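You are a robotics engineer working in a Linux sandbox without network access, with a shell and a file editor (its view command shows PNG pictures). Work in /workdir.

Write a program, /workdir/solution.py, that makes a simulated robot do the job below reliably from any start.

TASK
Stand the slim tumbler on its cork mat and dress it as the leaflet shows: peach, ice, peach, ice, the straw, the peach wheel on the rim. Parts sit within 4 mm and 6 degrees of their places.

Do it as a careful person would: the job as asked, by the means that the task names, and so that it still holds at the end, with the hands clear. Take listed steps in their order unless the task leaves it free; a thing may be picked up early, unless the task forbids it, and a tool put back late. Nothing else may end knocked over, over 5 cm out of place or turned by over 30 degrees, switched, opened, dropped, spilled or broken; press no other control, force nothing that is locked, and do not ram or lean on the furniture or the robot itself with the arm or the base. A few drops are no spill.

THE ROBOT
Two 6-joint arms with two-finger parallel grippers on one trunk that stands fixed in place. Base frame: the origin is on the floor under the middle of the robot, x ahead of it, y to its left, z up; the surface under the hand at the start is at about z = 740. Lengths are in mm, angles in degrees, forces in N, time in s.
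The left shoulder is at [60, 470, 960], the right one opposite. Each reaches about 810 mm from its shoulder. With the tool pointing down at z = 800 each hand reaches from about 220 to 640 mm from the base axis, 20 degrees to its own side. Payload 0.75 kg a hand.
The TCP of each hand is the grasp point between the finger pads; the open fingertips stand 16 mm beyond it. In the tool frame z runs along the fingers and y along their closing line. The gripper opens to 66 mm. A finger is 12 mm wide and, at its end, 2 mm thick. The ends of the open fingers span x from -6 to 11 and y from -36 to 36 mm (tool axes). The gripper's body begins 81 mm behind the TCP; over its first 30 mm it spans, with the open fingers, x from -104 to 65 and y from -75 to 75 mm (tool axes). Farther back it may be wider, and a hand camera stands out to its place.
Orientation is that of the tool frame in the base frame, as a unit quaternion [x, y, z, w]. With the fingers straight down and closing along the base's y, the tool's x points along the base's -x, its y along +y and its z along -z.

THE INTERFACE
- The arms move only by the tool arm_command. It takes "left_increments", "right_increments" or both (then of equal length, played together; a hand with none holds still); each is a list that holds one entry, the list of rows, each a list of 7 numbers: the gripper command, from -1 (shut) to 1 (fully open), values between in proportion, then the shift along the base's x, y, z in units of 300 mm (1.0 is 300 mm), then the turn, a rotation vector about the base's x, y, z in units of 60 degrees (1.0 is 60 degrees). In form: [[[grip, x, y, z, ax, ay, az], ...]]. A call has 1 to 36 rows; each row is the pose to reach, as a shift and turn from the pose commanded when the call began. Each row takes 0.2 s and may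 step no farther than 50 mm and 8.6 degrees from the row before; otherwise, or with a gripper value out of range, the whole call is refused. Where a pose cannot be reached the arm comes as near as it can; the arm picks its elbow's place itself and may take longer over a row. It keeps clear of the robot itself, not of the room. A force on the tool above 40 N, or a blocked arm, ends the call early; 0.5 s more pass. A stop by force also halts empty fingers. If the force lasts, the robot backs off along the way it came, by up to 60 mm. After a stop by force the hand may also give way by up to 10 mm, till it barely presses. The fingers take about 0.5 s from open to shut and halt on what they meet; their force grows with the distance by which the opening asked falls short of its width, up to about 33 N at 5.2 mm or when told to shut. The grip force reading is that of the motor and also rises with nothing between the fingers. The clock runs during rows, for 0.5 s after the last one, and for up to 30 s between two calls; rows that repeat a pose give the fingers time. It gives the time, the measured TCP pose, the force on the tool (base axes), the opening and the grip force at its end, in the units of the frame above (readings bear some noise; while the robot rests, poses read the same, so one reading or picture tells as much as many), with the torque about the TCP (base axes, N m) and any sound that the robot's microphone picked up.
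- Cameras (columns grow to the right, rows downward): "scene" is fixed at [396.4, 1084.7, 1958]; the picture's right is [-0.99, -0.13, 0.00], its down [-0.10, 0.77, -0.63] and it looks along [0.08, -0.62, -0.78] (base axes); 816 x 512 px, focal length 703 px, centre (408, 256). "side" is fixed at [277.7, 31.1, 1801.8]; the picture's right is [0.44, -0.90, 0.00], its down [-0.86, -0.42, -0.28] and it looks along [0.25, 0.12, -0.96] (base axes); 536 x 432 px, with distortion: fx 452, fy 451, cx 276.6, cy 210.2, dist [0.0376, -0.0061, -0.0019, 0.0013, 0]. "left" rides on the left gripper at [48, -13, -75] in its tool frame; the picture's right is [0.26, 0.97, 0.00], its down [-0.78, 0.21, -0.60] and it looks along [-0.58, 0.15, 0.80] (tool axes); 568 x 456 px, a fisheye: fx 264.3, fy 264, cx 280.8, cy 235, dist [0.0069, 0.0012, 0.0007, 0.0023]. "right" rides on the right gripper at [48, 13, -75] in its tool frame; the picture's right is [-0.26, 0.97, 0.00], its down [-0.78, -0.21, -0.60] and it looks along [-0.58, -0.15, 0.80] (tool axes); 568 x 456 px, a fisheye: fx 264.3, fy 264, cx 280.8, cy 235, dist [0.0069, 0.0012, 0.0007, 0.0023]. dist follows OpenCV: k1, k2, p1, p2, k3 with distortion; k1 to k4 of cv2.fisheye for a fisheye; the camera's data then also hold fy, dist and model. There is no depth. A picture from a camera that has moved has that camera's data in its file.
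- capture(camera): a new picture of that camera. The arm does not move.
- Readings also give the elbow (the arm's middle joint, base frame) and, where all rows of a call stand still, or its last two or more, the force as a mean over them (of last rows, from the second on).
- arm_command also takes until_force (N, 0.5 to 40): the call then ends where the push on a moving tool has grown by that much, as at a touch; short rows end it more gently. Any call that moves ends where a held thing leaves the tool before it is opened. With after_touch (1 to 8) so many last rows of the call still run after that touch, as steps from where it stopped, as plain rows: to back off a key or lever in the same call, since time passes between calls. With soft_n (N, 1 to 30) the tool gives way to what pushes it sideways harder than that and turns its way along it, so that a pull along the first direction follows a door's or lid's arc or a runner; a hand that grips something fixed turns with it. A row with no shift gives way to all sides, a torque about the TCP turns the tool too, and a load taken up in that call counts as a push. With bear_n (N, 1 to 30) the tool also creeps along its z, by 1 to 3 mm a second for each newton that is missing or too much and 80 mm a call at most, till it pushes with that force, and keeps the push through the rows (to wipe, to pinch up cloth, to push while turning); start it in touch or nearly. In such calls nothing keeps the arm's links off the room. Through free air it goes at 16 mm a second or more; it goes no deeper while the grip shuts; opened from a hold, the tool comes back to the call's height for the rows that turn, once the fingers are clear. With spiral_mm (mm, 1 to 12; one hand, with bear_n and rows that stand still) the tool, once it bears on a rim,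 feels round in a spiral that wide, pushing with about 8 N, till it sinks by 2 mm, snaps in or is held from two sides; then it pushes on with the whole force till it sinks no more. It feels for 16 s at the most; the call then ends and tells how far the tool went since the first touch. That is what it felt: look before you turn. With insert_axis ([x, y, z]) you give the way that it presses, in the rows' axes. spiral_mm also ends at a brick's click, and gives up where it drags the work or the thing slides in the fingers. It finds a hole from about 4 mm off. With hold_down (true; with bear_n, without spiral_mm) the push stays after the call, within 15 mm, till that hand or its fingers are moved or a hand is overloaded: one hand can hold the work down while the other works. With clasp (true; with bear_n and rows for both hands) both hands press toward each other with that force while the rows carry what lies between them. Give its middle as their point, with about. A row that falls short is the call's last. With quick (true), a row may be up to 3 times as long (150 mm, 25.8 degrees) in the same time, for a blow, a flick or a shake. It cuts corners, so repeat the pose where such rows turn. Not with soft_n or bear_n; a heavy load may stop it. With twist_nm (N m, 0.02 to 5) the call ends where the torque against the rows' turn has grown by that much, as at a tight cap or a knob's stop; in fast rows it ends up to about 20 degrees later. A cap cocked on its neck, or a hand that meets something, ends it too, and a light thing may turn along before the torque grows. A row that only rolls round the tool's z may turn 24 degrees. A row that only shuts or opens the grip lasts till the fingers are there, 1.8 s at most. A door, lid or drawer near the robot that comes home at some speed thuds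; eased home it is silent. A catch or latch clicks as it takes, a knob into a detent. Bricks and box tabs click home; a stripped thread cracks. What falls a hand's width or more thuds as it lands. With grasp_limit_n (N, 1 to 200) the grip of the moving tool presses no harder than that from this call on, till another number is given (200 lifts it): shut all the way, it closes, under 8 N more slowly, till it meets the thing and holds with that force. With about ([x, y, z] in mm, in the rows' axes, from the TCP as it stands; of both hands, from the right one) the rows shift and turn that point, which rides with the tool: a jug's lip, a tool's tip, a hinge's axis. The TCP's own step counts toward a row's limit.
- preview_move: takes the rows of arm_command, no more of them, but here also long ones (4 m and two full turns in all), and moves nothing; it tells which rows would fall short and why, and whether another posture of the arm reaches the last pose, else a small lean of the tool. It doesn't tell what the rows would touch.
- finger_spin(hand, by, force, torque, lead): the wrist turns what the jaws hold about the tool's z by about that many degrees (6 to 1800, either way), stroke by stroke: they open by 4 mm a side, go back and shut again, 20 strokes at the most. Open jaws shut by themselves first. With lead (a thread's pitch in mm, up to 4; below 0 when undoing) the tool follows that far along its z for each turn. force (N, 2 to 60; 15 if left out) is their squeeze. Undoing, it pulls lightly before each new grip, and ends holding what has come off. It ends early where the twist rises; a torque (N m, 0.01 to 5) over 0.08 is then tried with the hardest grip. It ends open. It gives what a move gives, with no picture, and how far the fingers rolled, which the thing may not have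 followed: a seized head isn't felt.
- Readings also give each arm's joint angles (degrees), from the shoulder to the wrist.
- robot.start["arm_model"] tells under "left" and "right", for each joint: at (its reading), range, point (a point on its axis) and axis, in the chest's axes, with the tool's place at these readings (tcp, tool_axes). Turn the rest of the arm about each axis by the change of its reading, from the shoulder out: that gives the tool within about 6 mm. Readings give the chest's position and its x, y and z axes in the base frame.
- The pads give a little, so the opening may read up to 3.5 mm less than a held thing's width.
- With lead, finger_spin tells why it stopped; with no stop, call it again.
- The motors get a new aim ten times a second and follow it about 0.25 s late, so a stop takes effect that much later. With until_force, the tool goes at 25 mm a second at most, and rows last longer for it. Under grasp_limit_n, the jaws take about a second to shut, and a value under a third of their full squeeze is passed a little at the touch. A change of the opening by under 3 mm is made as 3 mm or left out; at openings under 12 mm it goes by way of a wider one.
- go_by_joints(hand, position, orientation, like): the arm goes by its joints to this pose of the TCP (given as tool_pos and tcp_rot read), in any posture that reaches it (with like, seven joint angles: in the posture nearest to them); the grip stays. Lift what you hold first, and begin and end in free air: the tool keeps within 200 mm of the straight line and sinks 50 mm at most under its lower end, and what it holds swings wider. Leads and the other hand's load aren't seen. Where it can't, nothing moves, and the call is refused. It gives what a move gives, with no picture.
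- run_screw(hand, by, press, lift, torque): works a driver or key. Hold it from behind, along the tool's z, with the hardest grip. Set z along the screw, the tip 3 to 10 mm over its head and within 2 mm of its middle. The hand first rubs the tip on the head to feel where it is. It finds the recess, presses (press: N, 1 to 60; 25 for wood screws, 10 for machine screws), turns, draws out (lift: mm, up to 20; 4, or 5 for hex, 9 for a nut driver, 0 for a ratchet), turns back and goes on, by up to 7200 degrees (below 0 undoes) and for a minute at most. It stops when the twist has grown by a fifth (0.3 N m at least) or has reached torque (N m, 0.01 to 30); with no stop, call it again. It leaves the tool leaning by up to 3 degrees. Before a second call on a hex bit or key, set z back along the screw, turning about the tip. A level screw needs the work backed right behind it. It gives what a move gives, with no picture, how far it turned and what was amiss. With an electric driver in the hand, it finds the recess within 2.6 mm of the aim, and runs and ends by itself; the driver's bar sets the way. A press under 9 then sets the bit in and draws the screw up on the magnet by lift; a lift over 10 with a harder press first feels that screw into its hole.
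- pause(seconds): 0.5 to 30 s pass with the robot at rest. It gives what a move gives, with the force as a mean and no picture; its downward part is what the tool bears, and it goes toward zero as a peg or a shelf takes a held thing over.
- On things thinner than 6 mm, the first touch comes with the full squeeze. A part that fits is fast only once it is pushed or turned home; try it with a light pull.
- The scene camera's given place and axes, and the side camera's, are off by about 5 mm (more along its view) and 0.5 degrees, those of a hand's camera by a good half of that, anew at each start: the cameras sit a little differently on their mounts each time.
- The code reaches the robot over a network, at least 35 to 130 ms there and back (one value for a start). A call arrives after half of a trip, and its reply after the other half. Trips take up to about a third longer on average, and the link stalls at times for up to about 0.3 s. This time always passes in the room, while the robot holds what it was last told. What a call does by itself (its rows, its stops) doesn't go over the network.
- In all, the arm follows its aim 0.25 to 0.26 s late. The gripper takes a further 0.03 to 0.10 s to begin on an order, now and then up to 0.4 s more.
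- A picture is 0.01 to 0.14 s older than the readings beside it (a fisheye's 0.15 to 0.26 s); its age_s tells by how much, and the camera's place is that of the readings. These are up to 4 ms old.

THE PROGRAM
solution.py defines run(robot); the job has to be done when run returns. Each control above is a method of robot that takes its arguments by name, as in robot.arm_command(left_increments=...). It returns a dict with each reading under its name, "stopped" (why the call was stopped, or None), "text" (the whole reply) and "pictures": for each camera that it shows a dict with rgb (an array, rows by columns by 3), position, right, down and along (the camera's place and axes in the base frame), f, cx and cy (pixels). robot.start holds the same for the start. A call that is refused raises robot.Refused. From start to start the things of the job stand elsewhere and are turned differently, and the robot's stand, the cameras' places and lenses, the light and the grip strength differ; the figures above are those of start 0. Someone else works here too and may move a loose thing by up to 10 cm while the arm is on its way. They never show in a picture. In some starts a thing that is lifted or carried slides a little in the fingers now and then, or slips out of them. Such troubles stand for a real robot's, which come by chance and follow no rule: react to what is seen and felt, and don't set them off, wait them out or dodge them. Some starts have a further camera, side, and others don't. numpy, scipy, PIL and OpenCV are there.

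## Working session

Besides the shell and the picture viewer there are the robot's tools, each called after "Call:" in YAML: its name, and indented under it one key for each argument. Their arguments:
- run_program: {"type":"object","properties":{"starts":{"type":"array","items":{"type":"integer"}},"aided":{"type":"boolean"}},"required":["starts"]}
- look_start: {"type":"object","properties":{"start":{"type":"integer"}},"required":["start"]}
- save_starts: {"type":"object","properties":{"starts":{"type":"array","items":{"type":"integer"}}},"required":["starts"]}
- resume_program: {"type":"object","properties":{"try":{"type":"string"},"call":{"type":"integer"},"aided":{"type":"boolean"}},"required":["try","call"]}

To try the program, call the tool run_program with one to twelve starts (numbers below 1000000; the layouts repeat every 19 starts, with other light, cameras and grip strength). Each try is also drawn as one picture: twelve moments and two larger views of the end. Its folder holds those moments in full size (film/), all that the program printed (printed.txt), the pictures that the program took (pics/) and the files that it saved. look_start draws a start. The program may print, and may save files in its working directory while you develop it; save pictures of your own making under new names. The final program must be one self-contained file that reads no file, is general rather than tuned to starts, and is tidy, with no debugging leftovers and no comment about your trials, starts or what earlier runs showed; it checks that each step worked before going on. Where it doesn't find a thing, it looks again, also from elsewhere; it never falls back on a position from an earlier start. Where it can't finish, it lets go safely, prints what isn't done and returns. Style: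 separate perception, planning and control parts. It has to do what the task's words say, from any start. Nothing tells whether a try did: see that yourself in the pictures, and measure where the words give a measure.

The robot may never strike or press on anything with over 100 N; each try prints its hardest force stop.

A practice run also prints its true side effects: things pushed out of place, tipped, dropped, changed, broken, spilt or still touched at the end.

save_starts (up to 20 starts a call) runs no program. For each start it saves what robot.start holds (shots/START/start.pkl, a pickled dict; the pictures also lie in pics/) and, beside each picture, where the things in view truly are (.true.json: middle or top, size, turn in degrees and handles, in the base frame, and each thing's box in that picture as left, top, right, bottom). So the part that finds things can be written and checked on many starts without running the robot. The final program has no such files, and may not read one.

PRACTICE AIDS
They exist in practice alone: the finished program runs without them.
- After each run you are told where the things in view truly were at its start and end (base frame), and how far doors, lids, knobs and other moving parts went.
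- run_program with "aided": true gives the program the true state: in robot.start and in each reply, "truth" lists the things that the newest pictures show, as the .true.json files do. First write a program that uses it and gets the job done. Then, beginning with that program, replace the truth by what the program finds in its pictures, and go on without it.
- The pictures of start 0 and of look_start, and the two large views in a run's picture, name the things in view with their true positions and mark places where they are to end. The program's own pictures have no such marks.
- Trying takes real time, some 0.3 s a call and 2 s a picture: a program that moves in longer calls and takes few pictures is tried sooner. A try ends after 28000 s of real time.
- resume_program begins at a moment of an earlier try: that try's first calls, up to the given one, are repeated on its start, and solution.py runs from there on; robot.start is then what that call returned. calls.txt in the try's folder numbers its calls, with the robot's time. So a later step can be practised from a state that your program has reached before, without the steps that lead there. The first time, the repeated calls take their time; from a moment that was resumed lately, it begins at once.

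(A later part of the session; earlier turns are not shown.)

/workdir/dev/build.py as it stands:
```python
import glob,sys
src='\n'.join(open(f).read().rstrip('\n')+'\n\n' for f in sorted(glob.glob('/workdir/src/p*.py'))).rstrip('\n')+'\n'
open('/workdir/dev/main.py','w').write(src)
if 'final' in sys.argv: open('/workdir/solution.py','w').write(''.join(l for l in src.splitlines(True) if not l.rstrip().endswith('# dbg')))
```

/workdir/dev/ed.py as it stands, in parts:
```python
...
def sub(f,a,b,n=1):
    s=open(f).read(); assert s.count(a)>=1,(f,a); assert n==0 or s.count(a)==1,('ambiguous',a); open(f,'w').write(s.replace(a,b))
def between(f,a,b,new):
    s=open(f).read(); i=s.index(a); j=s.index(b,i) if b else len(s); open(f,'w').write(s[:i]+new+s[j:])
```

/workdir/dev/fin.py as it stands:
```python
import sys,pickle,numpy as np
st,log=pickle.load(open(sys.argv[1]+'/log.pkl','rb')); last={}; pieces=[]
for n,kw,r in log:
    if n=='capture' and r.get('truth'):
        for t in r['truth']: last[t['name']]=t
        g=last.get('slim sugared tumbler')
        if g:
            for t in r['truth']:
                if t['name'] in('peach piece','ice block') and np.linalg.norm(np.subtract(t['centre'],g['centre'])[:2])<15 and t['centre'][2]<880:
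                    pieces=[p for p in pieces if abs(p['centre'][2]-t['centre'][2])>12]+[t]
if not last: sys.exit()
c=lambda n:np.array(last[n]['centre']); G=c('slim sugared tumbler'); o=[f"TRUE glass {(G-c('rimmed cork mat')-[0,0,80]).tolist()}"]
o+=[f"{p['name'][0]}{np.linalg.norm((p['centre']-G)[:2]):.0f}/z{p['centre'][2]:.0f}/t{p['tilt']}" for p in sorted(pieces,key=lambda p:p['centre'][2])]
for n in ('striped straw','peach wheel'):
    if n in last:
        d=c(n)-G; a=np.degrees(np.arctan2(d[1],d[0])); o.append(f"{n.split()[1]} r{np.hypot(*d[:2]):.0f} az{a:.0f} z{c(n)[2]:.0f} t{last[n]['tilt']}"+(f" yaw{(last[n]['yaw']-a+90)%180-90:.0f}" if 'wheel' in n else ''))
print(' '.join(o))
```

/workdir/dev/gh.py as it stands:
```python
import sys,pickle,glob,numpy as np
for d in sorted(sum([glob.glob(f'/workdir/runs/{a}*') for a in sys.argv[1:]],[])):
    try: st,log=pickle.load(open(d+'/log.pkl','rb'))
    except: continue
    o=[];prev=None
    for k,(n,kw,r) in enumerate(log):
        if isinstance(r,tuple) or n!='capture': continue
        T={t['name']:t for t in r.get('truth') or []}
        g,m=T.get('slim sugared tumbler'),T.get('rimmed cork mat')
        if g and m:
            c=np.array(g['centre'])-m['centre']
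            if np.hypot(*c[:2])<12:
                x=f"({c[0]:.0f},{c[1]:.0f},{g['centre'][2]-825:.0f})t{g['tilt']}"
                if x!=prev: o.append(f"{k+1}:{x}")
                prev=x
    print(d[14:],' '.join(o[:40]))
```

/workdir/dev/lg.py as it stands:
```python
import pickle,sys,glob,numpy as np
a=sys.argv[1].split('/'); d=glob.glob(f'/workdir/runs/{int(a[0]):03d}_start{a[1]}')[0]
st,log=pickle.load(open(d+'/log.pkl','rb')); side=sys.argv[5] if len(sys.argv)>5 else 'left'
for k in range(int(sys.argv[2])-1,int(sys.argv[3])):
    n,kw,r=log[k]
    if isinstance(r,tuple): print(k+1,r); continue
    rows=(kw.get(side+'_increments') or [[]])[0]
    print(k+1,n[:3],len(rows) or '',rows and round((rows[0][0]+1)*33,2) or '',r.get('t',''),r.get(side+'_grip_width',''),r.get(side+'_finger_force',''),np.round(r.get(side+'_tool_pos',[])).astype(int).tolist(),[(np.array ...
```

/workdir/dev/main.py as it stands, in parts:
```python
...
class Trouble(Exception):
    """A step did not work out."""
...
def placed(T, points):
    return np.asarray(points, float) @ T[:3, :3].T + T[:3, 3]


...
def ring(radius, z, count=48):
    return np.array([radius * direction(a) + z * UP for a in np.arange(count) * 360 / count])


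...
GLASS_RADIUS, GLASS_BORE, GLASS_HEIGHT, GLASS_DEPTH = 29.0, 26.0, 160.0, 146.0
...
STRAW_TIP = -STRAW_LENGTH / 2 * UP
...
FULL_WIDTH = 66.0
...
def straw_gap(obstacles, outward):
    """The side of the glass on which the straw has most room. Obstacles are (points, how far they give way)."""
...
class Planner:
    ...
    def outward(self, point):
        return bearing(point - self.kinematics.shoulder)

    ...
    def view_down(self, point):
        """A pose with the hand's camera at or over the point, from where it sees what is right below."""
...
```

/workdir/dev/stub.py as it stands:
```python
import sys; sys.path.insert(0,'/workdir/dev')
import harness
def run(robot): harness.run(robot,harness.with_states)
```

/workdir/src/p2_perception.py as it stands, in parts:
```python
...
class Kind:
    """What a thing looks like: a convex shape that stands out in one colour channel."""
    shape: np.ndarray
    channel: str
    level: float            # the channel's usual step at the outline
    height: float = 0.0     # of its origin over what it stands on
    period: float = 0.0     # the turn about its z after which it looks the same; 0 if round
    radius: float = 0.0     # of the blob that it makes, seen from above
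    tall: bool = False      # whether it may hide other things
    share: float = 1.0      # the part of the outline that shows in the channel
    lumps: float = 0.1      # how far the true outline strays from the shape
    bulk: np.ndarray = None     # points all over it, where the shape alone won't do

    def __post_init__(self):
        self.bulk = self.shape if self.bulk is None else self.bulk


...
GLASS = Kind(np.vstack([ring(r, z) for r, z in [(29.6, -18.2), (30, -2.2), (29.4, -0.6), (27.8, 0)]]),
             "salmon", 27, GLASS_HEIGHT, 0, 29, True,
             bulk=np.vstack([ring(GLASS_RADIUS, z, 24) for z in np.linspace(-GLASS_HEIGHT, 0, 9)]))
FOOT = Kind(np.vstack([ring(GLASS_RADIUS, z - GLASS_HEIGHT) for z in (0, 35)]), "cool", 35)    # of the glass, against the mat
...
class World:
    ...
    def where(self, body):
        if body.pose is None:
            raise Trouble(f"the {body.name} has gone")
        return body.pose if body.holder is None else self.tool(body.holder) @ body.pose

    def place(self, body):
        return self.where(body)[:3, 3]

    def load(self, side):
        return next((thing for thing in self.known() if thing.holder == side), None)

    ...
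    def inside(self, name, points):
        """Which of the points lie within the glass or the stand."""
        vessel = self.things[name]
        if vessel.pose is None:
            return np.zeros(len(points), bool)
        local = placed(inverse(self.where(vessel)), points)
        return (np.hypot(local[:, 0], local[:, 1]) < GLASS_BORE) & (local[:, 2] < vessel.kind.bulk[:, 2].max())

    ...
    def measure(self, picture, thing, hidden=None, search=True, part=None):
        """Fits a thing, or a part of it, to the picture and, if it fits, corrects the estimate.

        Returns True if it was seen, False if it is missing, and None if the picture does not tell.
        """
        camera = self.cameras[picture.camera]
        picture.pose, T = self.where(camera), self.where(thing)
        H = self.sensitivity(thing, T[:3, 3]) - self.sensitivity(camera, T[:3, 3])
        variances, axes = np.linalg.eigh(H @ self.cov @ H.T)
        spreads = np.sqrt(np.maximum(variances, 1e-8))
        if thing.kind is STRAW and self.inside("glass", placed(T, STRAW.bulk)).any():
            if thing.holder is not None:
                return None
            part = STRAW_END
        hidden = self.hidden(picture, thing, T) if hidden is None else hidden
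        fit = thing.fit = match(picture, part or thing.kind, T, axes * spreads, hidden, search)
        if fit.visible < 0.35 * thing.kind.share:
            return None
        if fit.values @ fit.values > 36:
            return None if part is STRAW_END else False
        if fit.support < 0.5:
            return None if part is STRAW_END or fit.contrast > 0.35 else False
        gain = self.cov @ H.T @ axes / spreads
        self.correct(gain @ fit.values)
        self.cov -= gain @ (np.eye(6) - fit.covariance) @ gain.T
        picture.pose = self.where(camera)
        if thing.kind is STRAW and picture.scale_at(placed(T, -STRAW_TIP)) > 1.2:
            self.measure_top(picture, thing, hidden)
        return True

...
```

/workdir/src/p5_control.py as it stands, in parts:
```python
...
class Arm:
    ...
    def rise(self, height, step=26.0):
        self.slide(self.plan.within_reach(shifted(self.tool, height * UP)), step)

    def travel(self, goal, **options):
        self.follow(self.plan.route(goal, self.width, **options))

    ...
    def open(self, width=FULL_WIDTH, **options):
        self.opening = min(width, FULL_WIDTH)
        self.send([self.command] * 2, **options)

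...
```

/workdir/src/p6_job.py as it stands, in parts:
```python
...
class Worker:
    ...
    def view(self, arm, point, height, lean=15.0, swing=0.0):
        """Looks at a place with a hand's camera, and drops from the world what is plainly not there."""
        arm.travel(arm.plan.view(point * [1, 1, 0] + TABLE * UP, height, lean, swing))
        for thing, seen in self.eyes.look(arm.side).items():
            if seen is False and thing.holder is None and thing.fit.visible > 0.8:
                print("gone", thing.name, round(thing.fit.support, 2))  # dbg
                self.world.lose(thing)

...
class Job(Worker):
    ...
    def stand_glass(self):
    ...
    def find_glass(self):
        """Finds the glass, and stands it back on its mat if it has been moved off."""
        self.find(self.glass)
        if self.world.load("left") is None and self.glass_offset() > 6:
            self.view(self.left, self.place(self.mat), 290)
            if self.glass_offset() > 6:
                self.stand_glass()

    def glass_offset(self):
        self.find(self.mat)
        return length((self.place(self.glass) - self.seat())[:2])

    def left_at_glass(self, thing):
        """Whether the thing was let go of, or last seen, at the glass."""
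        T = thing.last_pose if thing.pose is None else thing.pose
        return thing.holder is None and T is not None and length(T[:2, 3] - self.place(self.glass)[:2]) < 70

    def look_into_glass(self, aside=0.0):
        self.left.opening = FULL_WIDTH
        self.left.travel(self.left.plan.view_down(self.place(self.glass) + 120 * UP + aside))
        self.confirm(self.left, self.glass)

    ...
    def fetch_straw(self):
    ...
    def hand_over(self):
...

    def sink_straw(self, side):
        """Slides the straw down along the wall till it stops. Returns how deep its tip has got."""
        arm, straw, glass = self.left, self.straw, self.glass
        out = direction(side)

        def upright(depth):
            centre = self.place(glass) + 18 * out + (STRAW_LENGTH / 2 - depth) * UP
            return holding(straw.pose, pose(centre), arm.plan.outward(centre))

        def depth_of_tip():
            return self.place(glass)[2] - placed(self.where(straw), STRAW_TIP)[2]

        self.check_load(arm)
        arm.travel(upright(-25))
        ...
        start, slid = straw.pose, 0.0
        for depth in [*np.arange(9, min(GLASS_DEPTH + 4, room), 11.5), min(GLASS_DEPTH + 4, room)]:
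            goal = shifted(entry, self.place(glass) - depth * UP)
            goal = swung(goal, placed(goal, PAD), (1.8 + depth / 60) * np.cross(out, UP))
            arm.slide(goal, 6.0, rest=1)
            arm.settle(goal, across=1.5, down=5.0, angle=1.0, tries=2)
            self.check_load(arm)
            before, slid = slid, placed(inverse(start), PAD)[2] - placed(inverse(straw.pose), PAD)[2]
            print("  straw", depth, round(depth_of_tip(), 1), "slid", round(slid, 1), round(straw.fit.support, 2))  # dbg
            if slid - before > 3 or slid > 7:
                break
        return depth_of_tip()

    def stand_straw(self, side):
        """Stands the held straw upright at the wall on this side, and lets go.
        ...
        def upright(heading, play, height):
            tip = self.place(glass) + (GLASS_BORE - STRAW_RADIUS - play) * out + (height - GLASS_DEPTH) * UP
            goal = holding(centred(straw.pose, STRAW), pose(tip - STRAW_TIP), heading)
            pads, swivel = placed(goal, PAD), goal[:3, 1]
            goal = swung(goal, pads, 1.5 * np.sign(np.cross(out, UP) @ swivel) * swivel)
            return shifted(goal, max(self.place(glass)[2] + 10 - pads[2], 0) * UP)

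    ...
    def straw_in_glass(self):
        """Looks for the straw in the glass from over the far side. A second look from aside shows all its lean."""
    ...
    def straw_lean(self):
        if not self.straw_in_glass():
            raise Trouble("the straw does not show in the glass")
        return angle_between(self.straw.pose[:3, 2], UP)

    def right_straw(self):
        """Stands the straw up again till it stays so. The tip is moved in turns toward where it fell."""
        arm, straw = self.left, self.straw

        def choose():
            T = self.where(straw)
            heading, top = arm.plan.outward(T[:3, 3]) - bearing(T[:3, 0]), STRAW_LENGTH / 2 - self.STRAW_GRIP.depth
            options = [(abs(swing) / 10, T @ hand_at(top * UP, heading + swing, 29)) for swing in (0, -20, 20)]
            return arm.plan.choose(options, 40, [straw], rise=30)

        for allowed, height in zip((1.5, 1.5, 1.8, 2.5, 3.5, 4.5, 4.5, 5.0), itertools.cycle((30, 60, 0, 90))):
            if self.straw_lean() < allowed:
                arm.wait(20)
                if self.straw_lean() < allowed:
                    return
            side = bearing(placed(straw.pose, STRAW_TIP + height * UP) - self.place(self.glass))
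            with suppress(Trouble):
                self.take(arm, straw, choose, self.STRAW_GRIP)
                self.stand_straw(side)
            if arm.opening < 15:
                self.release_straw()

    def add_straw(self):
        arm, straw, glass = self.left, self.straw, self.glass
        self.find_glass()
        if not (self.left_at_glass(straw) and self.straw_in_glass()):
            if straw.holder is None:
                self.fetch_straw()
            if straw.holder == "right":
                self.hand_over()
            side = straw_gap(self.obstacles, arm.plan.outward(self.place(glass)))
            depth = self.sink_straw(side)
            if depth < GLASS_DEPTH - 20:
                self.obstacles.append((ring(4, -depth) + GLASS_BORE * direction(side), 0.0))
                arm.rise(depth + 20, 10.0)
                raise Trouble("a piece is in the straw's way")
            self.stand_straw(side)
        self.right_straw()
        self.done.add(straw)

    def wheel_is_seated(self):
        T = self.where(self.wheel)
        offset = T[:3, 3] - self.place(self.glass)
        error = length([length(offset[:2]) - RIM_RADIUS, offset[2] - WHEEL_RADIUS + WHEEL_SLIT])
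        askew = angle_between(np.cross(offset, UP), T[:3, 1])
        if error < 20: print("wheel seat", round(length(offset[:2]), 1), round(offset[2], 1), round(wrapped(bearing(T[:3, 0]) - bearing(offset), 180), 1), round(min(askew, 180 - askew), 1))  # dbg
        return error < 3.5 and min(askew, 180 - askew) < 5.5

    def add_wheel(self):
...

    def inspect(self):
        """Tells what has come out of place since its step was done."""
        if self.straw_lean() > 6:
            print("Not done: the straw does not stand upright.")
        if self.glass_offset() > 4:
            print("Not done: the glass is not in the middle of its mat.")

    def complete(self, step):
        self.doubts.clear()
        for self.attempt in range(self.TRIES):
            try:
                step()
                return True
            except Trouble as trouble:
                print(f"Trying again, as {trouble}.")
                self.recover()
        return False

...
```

```bash
cd /workdir/dev && cat > e70.py <<'E'
from ed import *
sub(p2,"""    lumps: float = 0.1      # how far the true outline strays from the shape
""","""    lumps: float = 0.1      # how far the true outline strays from the shape
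    faint: float = 0.35     # the contrast under which the thing is taken to be missing
""")
sub(p2,'''"salmon", 27, GLASS_HEIGHT, 0, 29, True,
''','''"salmon", 27, GLASS_HEIGHT, 0, 29, True, faint=0.17,
''')
sub(p2,"fit.contrast > 0.35 else False","fit.contrast > thing.kind.faint else False")
sub(p6,"""            if seen is False and thing.holder is None and thing.fit.visible > 0.8:
""","""            if seen is False and thing.holder is None and thing.fit.visible > 0.8 and thing not in self.done:
""")
sub(p6,"""        self.left.opening = FULL_WIDTH
        self.left.travel(self.left.plan.view_down(""","""        if self.world.load("left") is None:
            self.left.opening = FULL_WIDTH
        self.left.travel(self.left.plan.view_down(""")
sub(p6,"""            if self.glass_offset() > 6:
                self.stand_glass()
""","""            if self.glass_offset() > 6:
                self.stand_glass()
                if self.straw in self.done:
                    self.straw_in_glass()
""")
sub(p6,'''    def sink_straw(self, side):
        """Slides the straw down along the wall till it stops. Returns how deep its tip has got."""
''','''    def straw_depth(self):
        """How deep the straw's tip is in the glass; zero if it is outside."""
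        tip = placed(self.where(self.straw), [STRAW_TIP])
        return (self.place(self.glass)[2] - tip[0, 2]) * self.world.inside("glass", tip)[0]

    def sink_straw(self, side):
        """Slides the straw down along the wall till it stops."""
''')
sub(p6,'''        def depth_of_tip():
            return self.place(glass)[2] - placed(self.where(straw), STRAW_TIP)[2]

''','')
sub(p6,"round(depth_of_tip(), 1)","round(self.straw_depth(), 1)")
sub(p6,'''                break
        return depth_of_tip()
''','''                break
        if self.straw_depth() < GLASS_DEPTH - 20:
            self.obstacles.append((ring(4, 0) + GLASS_BORE * out, 0.0))
            arm.rise(depth + 20, 10.0)
            raise Trouble("a piece is in the straw's way")
''')
between(p6,"    def add_straw(self):","    def wheel_is_seated",'''    def add_straw(self):
        straw = self.straw
        self.find_glass()
        if not (self.left_at_glass(straw) and self.straw_in_glass()):
            if straw.holder is None:
                self.fetch_straw()
            if straw.holder == "right":
                self.hand_over()
            side = straw_gap(self.obstacles, self.left.plan.outward(self.place(self.glass)))
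            if self.straw_depth() < GLASS_DEPTH - 20:
                self.sink_straw(side)
            self.stand_straw(side)
        self.right_straw()
        self.done.add(straw)

''')
sub(p6,"zip((1.5, 1.5, 1.8, 2.5, 3.5, 4.5, 4.5, 5.0)","zip((2.2, 2.2, 2.2, 2.5, 3.5, 4.5, 4.5, 4.5)")
between(p6,"    def inspect(self):","    def complete",'''    def inspect(self):
        """Puts right what has come out of place since its step was done, and tells what stays so."""
        self.find_glass()
        if self.straw_lean() > 5:
            self.right_straw()
            self.add_wheel()
            if self.straw_lean() > 6:
                print("Not done: the straw does not stand upright.")
        if self.glass_offset() > 4:
            print("Not done: the glass is not in the middle of its mat.")

''')
E
python e70.py && python build.py && cd .. && cp dev/stub.py solution.py && cat dev/ed.py dev/sm.sh dev/res.sh; grep -n "def add_wheel" -A32 src/p6_job.py | tail -14
```

```text
p1,p2,p3,p4,p5,p6=[f'/workdir/src/{x}.py' for x in 'p1_geometry p2_perception p3_eyes p4_planning p5_control p6_job'.split()]
def sub(f,a,b,n=1):
    s=open(f).read(); assert s.count(a)>=1,(f,a); assert n==0 or s.count(a)==1,('ambiguous',a); open(f,'w').write(s.replace(a,b))
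def between(f,a,b,new):
    s=open(f).read(); i=s.index(a); j=s.index(b,i) if b else len(s); open(f,'w').write(s[:i]+new+s[j:])
#!/bin/bash
# summary of runs
for d in /workdir/runs/$1_*; do echo "== $(basename $d) pinches: $(grep "pinch\|took" $d/dbg.txt | awk '/pinch/{n++} /took/{if(n)printf "%d ",n; n=0}')"; grep -v "  straw \|load\|  wheel\|pinch\|prime\|Trying\|took\|in glass [pi]\|slid?" $d/dbg.txt | cut -c1-90 | sed 's/array//; s/  */ /g' | tr '\n' ';'; echo; python /workdir/dev/fin.py $d; done
#!/bin/bash
# res.sh RUNFOLDER CALL FIRST [LAST]
cat > /workdir/solution.py <<F
import sys; sys.path.insert(0,'/workdir/dev')
import harness
def run(robot): harness.run(robot,harness.resumer('/workdir/runs/$1/state_$2.pkl',$3,${4:-99}))
F
511-
512-        def over_rim(height):
513-            return holding(wheel.pose, pose(on_rim(side, height)), heading)
514-
515-        self.find_glass()
516-        if self.straw.pose is None:
517-            self.straw_lean()
518-        if wheel.pose is None and self.left_at_glass(wheel):
519-            self.look_into_glass()
520-            self.eyes.spot_at(wheel, wheel.last_pose, [4, 4, 4, 3, 3, 6])
521-        if wheel.holder is None:
522-            self.find(wheel)
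523-            if self.wheel_is_seated():
524-                return
```

```bash
cd /workdir && grep -n "faint" src/*.py | cut -c1-140; grep -n "def straw_depth\|def inspect" -A3 src/p6_job.py | cut -c1-140; cat solution.py; python -c "import sys; sys.path.insert(0,'dev'); import main; print('ok')"
```

```text
src/p2_perception.py:26:    faint: float = 0.35     # the contrast under which the thing is taken to be missing
src/p2_perception.py:35:             "salmon", 27, GLASS_HEIGHT, 0, 29, True, faint=0.17,
src/p2_perception.py:527:            return None if part is STRAW_END or fit.contrast > thing.kind.faint else False
360:    def straw_depth(self):
361-        """How deep the straw's tip is in the glass; zero if it is outside."""
362-        tip = placed(self.where(self.straw), [STRAW_TIP])
363-        return (self.place(self.glass)[2] - tip[0, 2]) * self.world.inside("glass", tip)[0]
--
550:    def inspect(self):
551-        """Puts right what has come out of place since its step was done, and tells what stays so."""
552-        self.find_glass()
553-        if self.straw_lean() > 5:
import sys; sys.path.insert(0,'/workdir/dev')
import harness
def run(robot): harness.run(robot,harness.with_states)
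ok
```

Call:
run_program:
  starts: [20,33,34,35]
  aided: true

```text
start 20: the program ran to its end; ended at 629 s after 487 calls; force stops 0; side effects: none; picture: runs/062_start20/film.png
truly, at the start (base frame, mm): rimmed cork mat middle [581.0, 267.0, 745.0], turned -120.0 degrees; slim sugared tumbler middle [449.0, 379.0, 820.0], turned -112.0 degrees; peach piece middle [429.0, 144.0, 764.0], turned -115.0 degrees; ice block middle [605.0, 595.0, 760.0], turned -78.0 degrees; peach piece middle [442.0, 78.0, 764.0], turned -135.0 degrees; ice block middle [609.0, 535.0, 760.0], turned -92.0 degrees; peach wheel middle [387.0, 45.0, 786.0], turned -127.0 degrees; striped straw middle [571.0, -100.0, 841.0], turned -68.0 degrees; garnish board middle [416.0, 85.0, 761.0], turned -127.0 degrees; wooden straw stand middle [568.0, -100.0, 765.0], turned -68.0 degrees
truly, at the end (base frame, mm): rimmed cork mat middle [581.0, 267.0, 745.0], turned -121.0 degrees; slim sugared tumbler middle [577.0, 266.0, 825.0], turned -120.0 degrees; peach piece middle [573.0, 262.0, 832.0], turned -115.0 degrees; ice block middle [573.0, 262.0, 863.0], turned -112.0 degrees; peach piece middle [576.0, 263.0, 773.0], turned 62.0 degrees; ice block middle [580.0, 265.0, 803.0], turned -132.0 degrees; peach wheel middle [554.0, 251.0, 909.0], turned 33.0 degrees; striped straw middle [591.0, 283.0, 854.0], turned 103.0 degrees; peach cube middle [349.0, -549.0, 753.0], turned -105.0 degrees; cocktail cherry middle [396.0, -561.0, 753.0], turned -78.0 degrees; steel ice pan middle [610.0, 567.0, 746.0], turned -86.0 degrees; square fruit dish middle [366.0, -579.0, 746.0], turned -105.0 degrees; peach cube middle [383.0, -609.0, 753.0], turned -87.0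 degrees; wooden straw stand middle [570.0, -101.0, 765.0], turned -68.0 degrees
calls 487 pics 120 cpu 40

start 33: the program ran to its end; ended at 519 s after 424 calls; force stops 0; side effects: none; picture: runs/062_start33/film.png
truly, at the start (base frame, mm): rimmed cork mat middle [592.0, 264.0, 745.0], turned -87.0 degrees; slim sugared tumbler middle [541.0, 417.0, 820.0], turned -96.0 degrees; peach piece middle [425.0, 105.0, 764.0], turned -127.0 degrees; ice block middle [592.0, 606.0, 760.0], turned -116.0 degrees; peach piece middle [425.0, 38.0, 764.0], turned -147.0 degrees; ice block middle [559.0, 556.0, 760.0], turned -130.0 degrees; peach wheel middle [363.0, 17.0, 786.0], turned -139.0 degrees; striped straw middle [525.0, -192.0, 841.0], turned -84.0 degrees; garnish board middle [401.0, 50.0, 761.0], turned -139.0 degrees; wooden straw stand middle [523.0, -190.0, 765.0], turned -84.0 degrees; steel ice pan middle [578.0, 581.0, 746.0], turned -124.0 degrees
truly, at the end (base frame, mm): rimmed cork mat middle [592.0, 264.0, 745.0], turned -87.0 degrees; slim sugared tumbler middle [592.0, 265.0, 825.0], turned -111.0 degrees; peach piece middle [592.0, 258.0, 832.0], turned -111.0 degrees; ice block middle [591.0, 272.0, 803.0], turned 173.0 degrees; peach piece middle [588.0, 266.0, 773.0], turned -28.0 degrees; ice block middle [594.0, 270.0, 864.0], turned 159.0 degrees; peach wheel middle [568.0, 277.0, 909.0], turned -25.0 degrees; striped straw middle [611.0, 255.0, 854.0], turned 15.0 degrees; wooden straw stand middle [524.0, -191.0, 765.0], turned -84.0 degrees; steel ice pan middle [578.0, 581.0, 746.0], turned -124.0 degrees; peach cube middle [349.0, -549.0, 753.0], turned -105.0 degrees; cocktail cherry middle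 [396.0, -561.0, 753.0], turned -78.0 degrees; square fruit dish middle [366.0, -579.0, 746.0], turned -105.0 degrees; peach cube middle [383.0, -609.0, 753.0], turned -87.0 degrees
calls 424 pics 108 cpu 34

start 34: the program ran to its end; ended at 602 s after 470 calls; force stops 0; side effects: none; picture: runs/062_start34/film.png
truly, at the start (base frame, mm): rimmed cork mat middle [584.0, 268.0, 745.0], turned -120.0 degrees; slim sugared tumbler middle [531.0, 385.0, 820.0], turned -138.0 degrees; peach piece middle [423.0, 118.0, 764.0], turned -90.0 degrees; ice block middle [657.0, 535.0, 760.0], turned -133.0 degrees; peach piece middle [462.0, 64.0, 764.0], turned -110.0 degrees; ice block middle [610.0, 499.0, 760.0], turned -147.0 degrees; peach wheel middle [425.0, 10.0, 786.0], turned -102.0 degrees; striped straw middle [475.0, -150.0, 841.0], turned -138.0 degrees; wooden straw stand middle [474.0, -148.0, 765.0], turned -138.0 degrees; garnish board middle [435.0, 59.0, 761.0], turned -102.0 degrees; steel ice pan middle [636.0, 516.0, 746.0], turned -141.0 degrees
truly, at the end (base frame, mm): rimmed cork mat middle [584.0, 268.0, 745.0], turned -120.0 degrees; slim sugared tumbler middle [583.0, 268.0, 825.0], turned -148.0 degrees; peach piece middle [581.0, 260.0, 834.0], turned -108.0 degrees; ice block middle [587.0, 271.0, 865.0], turned 158.0 degrees; peach piece middle [585.0, 268.0, 773.0], turned -18.0 degrees; ice block middle [585.0, 268.0, 804.0], turned -158.0 degrees; peach wheel middle [781.0, 272.0, 765.0], turned 178.0 degrees; striped straw middle [565.0, 276.0, 854.0], turned -58.0 degrees; wooden straw stand middle [476.0, -148.0, 765.0], turned -138.0 degrees; peach cube middle [349.0, -548.0, 753.0], turned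 -105.0 degrees; cocktail cherry middle [396.0, -561.0, 753.0], turned -78.0 degrees; steel ice pan middle [636.0, 516.0, 746.0], turned -141.0 degrees; square fruit dish middle [366.0, -579.0, 746.0], turned -105.0 degrees; peach cube middle [384.0, -609.0, 753.0], turned -87.0 degrees
[191] Trying again, as the ice 2 is not where it was.
[456] Trying again, as the wheel is not where it was.
[466] Trying again, as no pose is in reach and clear.
[466] Trying again, as no pose is in reach and clear.
[466] Trying again, as no pose is in reach and clear.
[466] Trying again, as no pose is in reach and clear.
[466] Trying again, as no pose is in reach and clear.
[466] Trying again, as no pose is in reach and clear.
[466] Trying again, as no pose is in reach and clear.
[466] Not done: the wheel, the last look
calls 470 pics 112 cpu 36

start 35: the program ran to its end; ended at 605 s after 488 calls; force stops 0; side effects: none; picture: runs/062_start35/film.png
truly, at the start (base frame, mm): rimmed cork mat middle [563.0, 256.0, 745.0], turned -78.0 degrees; slim sugared tumbler middle [534.0, 423.0, 820.0], turned -75.0 degrees; peach piece middle [352.0, 108.0, 764.0], turned -56.0 degrees; ice block middle [624.0, 615.0, 760.0], turned -75.0 degrees; peach piece middle [415.0, 85.0, 764.0], turned -76.0 degrees; ice block middle [631.0, 556.0, 760.0], turned -89.0 degrees; peach wheel middle [415.0, 20.0, 786.0], turned -68.0 degrees; striped straw middle [513.0, -105.0, 841.0], turned -88.0 degrees; garnish board middle [396.0, 66.0, 761.0], turned -68.0 degrees; wooden straw stand middle [511.0, -104.0, 765.0], turned -88.0 degrees
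truly, at the end (base frame, mm): rimmed cork mat middle [563.0, 256.0, 745.0], turned -78.0 degrees; slim sugared tumbler middle [561.0, 257.0, 825.0], turned -91.0 degrees; peach piece middle [557.0, 261.0, 833.0], turned -116.0 degrees; ice block middle [561.0, 251.0, 804.0], turned -78.0 degrees; peach piece middle [557.0, 252.0, 773.0], turned -18.0 degrees; ice block middle [559.0, 263.0, 864.0], turned -108.0 degrees; peach wheel middle [534.0, 259.0, 909.0], turned -3.0 degrees; striped straw middle [580.0, 255.0, 854.0], turned 13.0 degrees; peach cube middle [349.0, -549.0, 753.0], turned -105.0 degrees; cocktail cherry middle [396.0, -561.0, 753.0], turned -78.0 degrees; wooden straw stand middle [511.0, -104.0, 765.0], turned -88.0 degrees; square fruit dish middle [366.0, -579.0, 746.0], turned -105.0 degrees; steel ice pan middle [633.0, 586.0, 746.0], turned -75.0 degrees; peach cube middle [383.0, -609.0, 753.0], turned -87.0 degrees
[131] Trying again, as the ice 1 is not where it was.
calls 488 pics 113 cpu 36
```

```bash
cd /workdir; ./dev/sm.sh 062 | sed 's/\[[0-9]*\] end [^;]*;//g; s/\[[0-9]*\] straw in glass [^;]*;//g' | cut -c1-900; tail -32 runs/062_start34/dbg.txt | cut -c1-120; python dev/gh.py 062_start20 062_start35
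```

```text
== 062_start20 pinches: 1 1 1 1 
[3] gone board 0.44;[48] glass offset [-1.5 0.2 -0.4];[310] gap 44.0 [7.5 4.3 9. 6.3];[355] stand 44 -23 40;[373] lean 9.0 0.59;[402] stand 50 -19 50;[418] lean 1.3 0.56;[423] lean 0.6 0.33;[479] wheel seat 28.3 5.1 0.9 0.9;[483] lean 1.3 0.25;
TRUE glass [-4.0, -1.0, 0.0] p3/z773/t180 i3/z803/t87 p6/z832/t10 i6/z863/t17 straw r22 az51 z854 t0 wheel r27 az-147 z909 t0 yaw-0
== 062_start33 pinches: 1 1 1 
[38] glass offset [ 0.5 1.1 -0.1];[285] gap 336.0 [8.2 7.9 1.4 5. ];[330] stand 336 3 0;[345] lean 1.6 0.51;[350] lean 1.3 0.49;[416] wheel seat 27.1 3.1 1.3 1.3;[420] lean 1.8 0.52;
TRUE glass [0.0, 1.0, 0.0] p4/z773/t0 i7/z803/t87 p7/z832/t6 i5/z864/t18 straw r21 az-28 z854 t2 wheel r27 az153 z909 t0 yaw2
== 062_start34 pinches: 3 3 1 
[47] glass offset [-0.1 0.3 -0.7];[334] gap 176.0 [5.2 5.5 7.3 5.3];[379] stand 176 -18 0;[393] lean 1.9 0.58;[398] lean 2.2 0.5;[466] Not done: the wheel, the last look;
TRUE glass [-1.0, 0.0, 0.0] p2/z773/t0 i2/z804/t7 p8/z834/t3 i5/z865/t9 straw r20 az156 z854 t5 wheel r198 az1 z765 t175 yaw-3
== 062_start35 pinches: 1 3 1 
[50] glass offset [-1.2 0.5 -0.3];[356] gap 352.0 [ 7.4 7.7 10.4 9.1];[410] stand 352 -15 0;[426] lean 0.9 0.6;[431] lean 0.9 0.51;[480] wheel seat 27.6 4.0 1.1 1.2;[484] lean 0.3 0.46;
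TRUE glass [-2.0, 1.0, 0.0] p6/z773/t0 i6/z804/t169 p6/z833/t8 i6/z864/t11 straw r19 az-6 z854 t0 wheel r27 az176 z909 t0 yaw1
[391] straw in glass 0.26 1.9 [-21.9   0.3 -51.1]
[391]   end left 1 0.5 0.3 3.0
[393]   end left 1 0.25 0.1 0.9
[393] lean 1.9 0.58
[396] straw in glass 0.25 2.4 [-21.8  -0.2 -51.1]
[396]   end left 1 -0.5 -0.2 3.1
[398]   end left 1 1.75 0.7 0.9
[398] lean 2.2 0.5
[402] prime 15.4
[404] prime 16.2
[406] prime 16.2
[408] prime 16.2
[410] prime 15.7
[429] pinch 9.85 9.6 1.6
[429] took wheel off [0.5 1.  1. ] width 9.6
[433]   end left 1 0.25 0.1 0.8
[441]   wheel 27 [ 9.5 -0.4 24.3] 0.6 0.87
[442]   end left 1 0.25 0.1 0.7
[445]   wheel 27 [ 9.6 -0.4 24.3] 0.6 0.92
[446]   end left 1 0.75 0.3 0.7
[448]   wheel 13 [ 9.6 -0.4 24.4] 0.6 0.9
[449]   end left 1 1.25 0.6 0.8
[450]   wheel 4 [ 9.6 -0.4 24.4] 0.28 0.69
[456] Trying again, as the wheel is not where it was.
[466] Trying again, as no pose is in reach and clear.
[466] Trying again, as no pose is in reach and clear.
[466] Trying again, as no pose is in reach and clear.
[466] Trying again, as no pose is in reach and clear.
[466] Trying again, as no pose is in reach and clear.
[466] Trying again, as no pose is in reach and clear.
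[466] Trying again, as no pose is in reach and clear.
[466] Not done: the wheel, the last look
062_start20 25:(-4,-1,17)t2 32:(-2,-1,15)t0 37:(-1,-1,9)t0 46:(-3,0,0)t0 100:(-3,-1,0)t0 476:(-4,-1,0)t0
062_start35 27:(-1,1,21)t2 33:(-1,1,14)t1 42:(-2,2,7)t1 48:(-2,1,0)t0
```

```bash
cd /workdir && python dev/lg.py 62/34 415 468 wheel | cut -c1-130
```

```text
415 arm 2 30.0 522.2 29.6 0.1 [426, 14, 835] [([425, 10, 786], 0)]  
416 arm 2 30.0 523.2 29.6 0.1 [426, 14, 835] [([425, 10, 786], 0)]  
417 arm 2 30.0 524.2 29.6 0.0 [427, 15, 835] [([425, 10, 786], 0)]  
418 cap      [] [([425, 10, 786], 0)]  
419 arm 4 30.0 525.8 29.6 0.1 [429, 13, 815] [([425, 10, 786], 0)]  
420 arm 2 30.0 526.9 29.6 0.1 [427, 16, 809] [([425, 10, 786], 0)]  
421 arm 2 30.0 528.0 29.6 0.0 [426, 15, 810] [([425, 10, 786], 0)]  
422 arm 2 30.0 529.0 29.6 0.0 [428, 12, 811] [([425, 10, 786], 0)]  
423 arm 2 30.0 530.0 29.6 0.1 [426, 15, 810] [([425, 10, 786], 0)]  
424 arm 2 30.0 531.0 29.6 0.1 [428, 15, 811] [([425, 10, 786], 0)]  
425 arm 2 30.0 532.2 29.6 0.1 [426, 14, 810] [([425, 10, 786], 0)]  
426 cap      [] [([425, 10, 786], 0)]  
427 arm 2 30.0 533.5 29.6 0.0 [426, 15, 812] [([425, 10, 786], 0)]  
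428 arm 2 16.0 534.9 15.7 0.0 [426, 14, 813] [([425, 10, 786], 0)]  
429 arm 2 9.85 535.9 9.6 1.6 [426, 14, 813] [([424, 10, 786], 1)]  
430 arm 8 9.85 538.1 9.6 1.7 [426, 16, 849] [([424, 11, 822], 1)]  
431 cap      [] [([424, 11, 822], 1)]  
432 arm 28 9.85 544.7 9.6 1.3 [610, 270, 986] [([613, 266, 962], 3)]  
433 cap      [] [([613, 266, 962], 3)]  
434 arm 8 9.85 547.1 9.6 0.9 [610, 269, 960] [([611, 266, 936], 1)]  
435 arm 2 9.85 548.1 9.6 1.5 [611, 272, 961] [([612, 269, 936], 1)]  
436 arm 2 9.85 549.1 9.6 1.1 [609, 268, 961] [([611, 265, 937], 1)]  
437 arm 2 9.85 550.1 9.6 1.8 [608, 270, 961] [([609, 267, 936], 1)]  
438 arm 2 9.85 551.2 9.6 0.8 [608, 272, 958] [([610, 268, 933], 1)]  
439 arm 2 9.85 552.2 9.6 1.5 [606, 273, 959] [([608, 270, 935], 0)]  
440 arm 2 9.85 553.2 9.6 1.1 [610, 270, 965] [([612, 266, 940], 1)]  
441 arm 2 9.85 554.2 9.6 1.0 [610, 269, 964] [([612, 266, 940], 1)]  
442 cap      [] [([612, 266, 940], 1)]  
443 arm 3 9.85 555.6 9.6 1.7 [608, 271, 959] [([609, 268, 935], 1)]  
444 arm 2 9.85 556.6 9.6 1.5 [608, 271, 960] [([609, 267, 936], 1)]  
445 arm 2 9.85 557.6 9.6 1.3 [609, 271, 960] [([610, 267, 936], 1)]  
446 cap      [] [([610, 267, 936], 1)]  
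447 arm 5 9.85 559.5 9.6 0.7 [612, 270, 954] [([614, 266, 930], 1)]  
448 arm 2 9.85 560.5 9.6 2.0 [610, 271, 947] [([613, 267, 930], 1)]  
449 cap      [] [([613, 267, 930], 1)]  
450 arm 4 9.85 562.2 9.6 1.3 [609, 271, 939] [([614, 268, 929], 1)]  
451 cap      [] [([614, 268, 929], 1)]  
452 arm 4 9.85 563.8 9.6 1.7 [609, 271, 934] [([615, 268, 929], 3)]  
453 arm 2 19.6 565.9 20.0 0.0 [609, 272, 934] [([780, 272, 765], 171)]  
454 arm 7 19.6 567.9 20.0 0.1 [607, 272, 959] [([781, 272, 765], 175)]  
455 arm 2 66.0 570.1 66.1 0.0 [606, 273, 959] [([781, 272, 765], 175)]  
456 cap      [] [([781, 272, 765], 175)]  
457 arm 17 66.0 574.4 66.1 0.0 [607, 309, 958] [([781, 272, 765], 175)]  
458 cap      [] [([781, 272, 765], 175)]  
459 arm 29 66.0 581.1 66.1 0.0 [390, 116, 893] [([781, 272, 765], 175)]  
460 cap      [] [([781, 272, 765], 175)]  
461 arm 12 66.0 584.5 66.1 0.0 [364, 90, 864] [([781, 272, 765], 175)]  
462 cap      [] [([781, 272, 765], 175)]  
463 arm 19 66.0 589.2 66.1 0.1 [421, 136, 861] [([781, 272, 765], 175)]  
464 cap      [] [([781, 272, 765], 175)]  
465 arm 22 66.0 594.7 66.1 0.1 [566, 287, 950] [([781, 272, 765], 175)]  
466 cap      [] [([781, 272, 765], 175)]  
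467 arm 2 66.0 596.7 66.1 0.1 [566, 287, 949] [([781, 272, 765], 175)]  
468 arm 16 66.0 600.6 66.1 0.1 [399, 478, 1031] [([781, 272, 765], 175)]  
```

```bash
cd /workdir && cat dev/lg.py; cat > dev/wh.py <<'E'
import sys,glob,pickle,numpy as np
for d in sorted(sum([glob.glob(f'/workdir/runs/{a}*') for a in sys.argv[1:]],[])):
    try: st,log=pickle.load(open(d+'/log.pkl','rb'))
    except Exception: continue
    o=[];last=None
    for k,(n,kw,rep) in enumerate(log):
        if isinstance(rep,tuple) or n!='arm_command' or not rep.get('truth'): continue
        T={t['name']:t for t in rep['truth']}
        w=next((t for n_,t in T.items() if 'wheel' in n_),None); g=next((t for n_,t in T.items() if 'tumbler' in n_),None)
        if not w or not g: continue
        v=np.array(w['middle'])-np.array(g['middle']); r=np.hypot(*v[:2]); z=w['middle'][2]
        if r<45 and 900<z<945 and rep['left_grip_width']<12:
            s=f"{r-27.6:+.0f}@{z-909:.0f}/{rep['left_tool_pos'][2]-z:.0f}"
            o.append(s)
    print(d.split('/')[-1],' '.join(o))
E
python dev/wh.py 058 059 060 061 062
```

```text
import pickle,sys,glob,numpy as np
a=sys.argv[1].split('/'); d=glob.glob(f'/workdir/runs/{int(a[0]):03d}_start{a[1]}')[0]
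st,log=pickle.load(open(d+'/log.pkl','rb')); side=sys.argv[5] if len(sys.argv)>5 else 'left'
for k in range(int(sys.argv[2])-1,int(sys.argv[3])):
    n,kw,r=log[k]
    if isinstance(r,tuple): print(k+1,r); continue
    rows=(kw.get(side+'_increments') or [[]])[0]
    print(k+1,n[:3],len(rows) or '',rows and round((rows[0][0]+1)*33,2) or '',r.get('t',''),r.get(side+'_grip_width',''),r.get(side+'_finger_force',''),np.round(r.get(side+'_tool_pos',[])).astype(int).tolist(),[(np.array(t['centre'],int).tolist(),t['tilt']) for t in r.get('truth') or [] if sys.argv[4] in t['name']],(r.get('stopped') or '')[:60],r.get('sound') or '')Traceback (most recent call last):
  File "/workdir/dev/wh.py", line 11, in <module>
    v=np.array(w['middle'])-np.array(g['middle']); r=np.hypot(*v[:2]); z=w['middle'][2]
               ~^^^^^^^^^^
KeyError: 'middle'
```

```bash
cd /workdir && sed -i "s/'middle'/'centre'/g" dev/wh.py && python dev/wh.py 058 059 060 061 062 | cut -c1-260
```

```text
058_start10 +0@32/24 -1@28/24 -2@29/24 +2@31/24 -2@27/24 -2@27/24 -2@29/24 +2@31/24 -0@30/24 -0@16/24 -0@15/24 -2@12/24 -1@15/24 +2@16/24 -2@14/24 -1@14/25 -2@6/24 -0@0/24
058_start13 +1@29/22 -2@26/23 +0@28/22 +3@28/22 +1@28/22 +0@28/22 -0@14/23 -0@13/22 +2@13/23 +1@13/23 +0@13/23 -1@3/25 -0@2/24 +0@2/24 +0@2/25 +0@2/25 +1@1/25
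058_start14 +1@30/24 +1@28/24 +3@27/24 +1@27/24 -1@17/24 -0@12/24 +2@11/25 +0@15/25 -0@16/25 -0@12/25 -1@12/25 -1@12/25 -1@6/26 -0@6/25 +0@0/25
058_start15 -0@28/24 -1@28/25 -1@27/25 -1@16/24 -1@13/24 -1@5/24 -1@0/24
058_start16 
058_start17 +2@27/25 +2@29/25 +1@31/25 -0@27/25 +1@29/25 +1@29/25 +1@29/25 +2@29/25 +2@28/26 +1@17/26 +0@16/26 +1@12/27 +1@12/26 +0@15/27 -0@13/27 +1@12/27 +1@13/28 +0@7/28 +1@5/28 +0@3/28 +0@4/27 +0@3/28
058_start18 
059_start13 -1@30/23 +2@26/22 +1@26/23 -1@29/22 -1@29/23 -1@30/22 -0@30/22 +2@29/23 -1@29/23 +2@28/23 -0@28/23 -0@18/23 +0@15/22 +1@4/22 +1@6/23 -1@5/23 +0@5/23 +0@6/22 -0@2/23
059_start16 -1@30/27 -0@28/28 -1@27/27 -1@27/28 +1@27/27 -0@28/28 -1@20/27 -0@13/28 -1@12/28 -1@15/27 -1@10/27 +1@5/27 -1@4/27 -0@6/27 -0@0/27
059_start18 -0@32/24 -0@27/24 -1@28/24 -1@27/24 +1@27/24 -0@29/24 +0@30/24 -0@29/24 +1@17/23 +1@12/24 +1@13/24 +1@14/24 -1@9/24 +0@6/24 +0@1/24
059_start19 -2@32/22 +2@26/22 +3@26/23 +0@27/23 +1@27/23 +1@29/23 -3@21/22 -1@21/17 +3@16/17 -1@20/17 -1@21/16 +0@20/17 +1@14/16 +1@7/17 -1@8/17 +0@10/17 -1@5/18
059_start20 +1@23/26 +0@23/26 -0@26/27 +1@26/27 -2@23/26 +2@24/27 +1@25/26 -1@12/26 -2@8/26 -0@13/26 -0@9/26 -2@8/27 -1@11/26 -1@11/27 +1@6/27 +1@3/26 -1@0/27 -1@0/27 +1@1/26 +2@0/26
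059_start21 +0@32/22 +2@28/22 +0@26/22 +2@27/23 +0@29/23 +2@29/22 -0@29/23 +2@29/22 +0@29/22 +1@29/23 +1@30/22 +1@29/22 +0@17/22 -0@14/22 -0@15/22 +0@15/23 +0@7/23 +0@5/22 -0@1/22
059_start22 +1@35/24 +1@24/25 -0@29/24 +1@30/24 -0@30/24 +0@29/25 +1@29/24 -0@29/25 +2@26/24 -1@29/24 -1@30/24 +2@15/25 +0@15/25 -0@14/25 -0@9/24 +0@4/25 -1@2/25
059_start23 +0@28/25 +0@28/25 +1@28/24 +2@29/24 +2@27/25 +1@27/24 -1@29/25 +0@28/25 +0@27/24 +0@28/25 +2@27/25 +0@28/24 +2@27/25 +1@30/24 +1@26/25 +1@16/25 +0@15/24 +0@13/24 +0@13/24 +0@7/25 +0@2/25 +0@3/24 +0@5/24 +0@5/24 +0@0/108 +0@0/108 -0@0/24 -0@1/23 +2@
060_start24 -1@28/24 -1@27/24 -0@27/24 +2@25/23 +2@24/24 +2@24/24 +0@26/24 -4@20/24 -3@21/16 -1@21/14 +0@20/13 -2@22/13 -3@15/2 -4@15/2 -4@15/2 -3@15/2 -2@10/2 -3@10/2 -3@10/2 -3@9/3 -2@9/3
060_start25 +2@30/25 +0@27/24 -1@27/24 -1@27/25 -1@28/24 -0@17/25 +0@13/25 +0@4/25 -0@0/24 +0@0/24
060_start26 +0@33/27 +1@27/28 -0@25/28 +2@26/28 +0@27/28 +0@27/28 +1@27/28 +1@28/27 -0@15/27 -1@13/27 +1@13/29 -0@12/29 -0@12/29 -0@12/29 -0@5/30 -0@3/29 -0@0/28 +0@0/28 +0@0/27 -0@0/27 -1@1/26 +0@1/26
060_start27 +1@28/25 -0@27/24 -0@26/24 -2@27/24 -1@27/25 -0@27/24 -1@16/24 +0@13/24 -1@5/24 +0@0/24
060_start28 +1@27/25 +1@28/25 -1@27/26 +0@27/25 +0@28/25 -1@15/25 +0@12/25 +0@14/25 -1@8/25 +0@5/25 +1@0/26 +0@0/25 +0@0/25 +0@1/24
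060_start29 +1@28/27 +1@29/26 +1@28/27 -1@29/26 +2@28/26 +1@28/27 -0@18/26 +1@15/26 +1@8/26 +1@4/26 +1@5/26 +0@5/26 +2@5/26 -0@2/26
060_start30 -1@31/19 +1@29/19 -0@25/20 -0@26/20 +1@27/20 +0@18/19 +1@16/19 -1@12/19 +1@15/19 -0@6/19 -0@0/19 -1@1/20 +0@0/19 -0@2/19
060_start31 +1@28/25 +1@28/25 +2@27/24 +0@28/25 -2@17/25 +1@13/25 +0@12/25 +0@13/25 +0@7/26 +0@4/25 +0@1/26
061_start20 -1@31/31 +0@26/30 +0@26/30 -2@27/30 -1@26/30
061_start24 +1@28/26 +1@27/26 -1@27/26 -0@27/26 +1@32/26 +1@29/27 -1@28/27 -0@12/27 +1@12/27 +1@5/27 -0@0/27 -0@0/27 -0@0/27
061_start27 -0@32/26 +0@28/26 -1@25/26 -0@27/25 +2@28/26 -0@26/26 -1@28/25 +1@27/25 +2@27/26 -1@25/25 -0@27/26 +3@20/25 +1@17/20 -1@14/20 +1@16/21 +2@17/21 +3@16/21 +2@9/20 +1@7/20
061_start28 -1@26/22 +1@25/22 -0@26/22 +2@28/22 +1@28/22 -0@17/22 -0@13/22 +1@12/22 +1@12/22 +1@7/22 +1@5/22 +2@3/22 +1@3/22 -0@1/22 -0@1/22 +1@1/23 -0@1/22
061_start32 -2@26/24 +2@28/24 +0@31/24 +1@29/24 +0@28/23 +2@26/24 +0@29/23 +0@29/24 +0@29/24 +1@27/24 +0@18/24 +0@14/24 +1@12/24 +0@12/24 +0@15/24 +0@10/24 +0@4/24 +0@1/24 +0@0/24
061_start33 -1@32/22 -0@26/22 +2@26/21 +1@29/22 +2@28/22 +1@25/22 +3@25/22 +1@26/22 +1@30/22 +2@29/22 -1@17/22 +0@13/22 +1@13/22 +0@14/22 +0@12/22 +0@12/22 +0@7/22 +1@3/22 -0@3/22 +1@3/22 +0@3/22 +0@4/21 -1@2/21 +0@1/22
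062_start20 +0@27/22 -0@27/22 +1@25/22 -2@26/23 +1@25/23 +1@26/23 -1@14/23 -0@9/23 -1@11/22 +0@13/22 +0@6/23 +1@4/23 -0@3/23 -0@0/22 +1@0/23 -0@0/23
062_start33 -0@27/24 +1@24/24 +1@25/23 -2@27/23 +1@26/24 -2@30/24 -2@30/24 +1@28/24 +1@28/23 +1@27/24 -0@13/24 -0@12/24 -0@13/24 -0@13/24 -0@13/24 -0@13/24 +1@6/24 +1@3/24 -1@1/26 -1@1/25 -1@0/26 -1@0/25
062_start34 +0@27/24 +1@27/25 +1@28/24 -2@27/25 -1@24/24 -3@26/24 +1@31/25 +1@31/24 -2@26/24 -2@27/24 -1@27/24 +3@21/24 +2@21/17 +3@20/10 +4@20/5
062_start35 -2@26/27 +1@24/26 +0@25/26 -3@31/26 +0@29/26 -1@26/27 +1@25/26 -1@26/26 -2@17/26 -1@12/26 +0@12/26 -1@4/26 +0@2/26 +0@3/26 +0@4/26 -1@5/26 -2@4/26 -1@0/27
```

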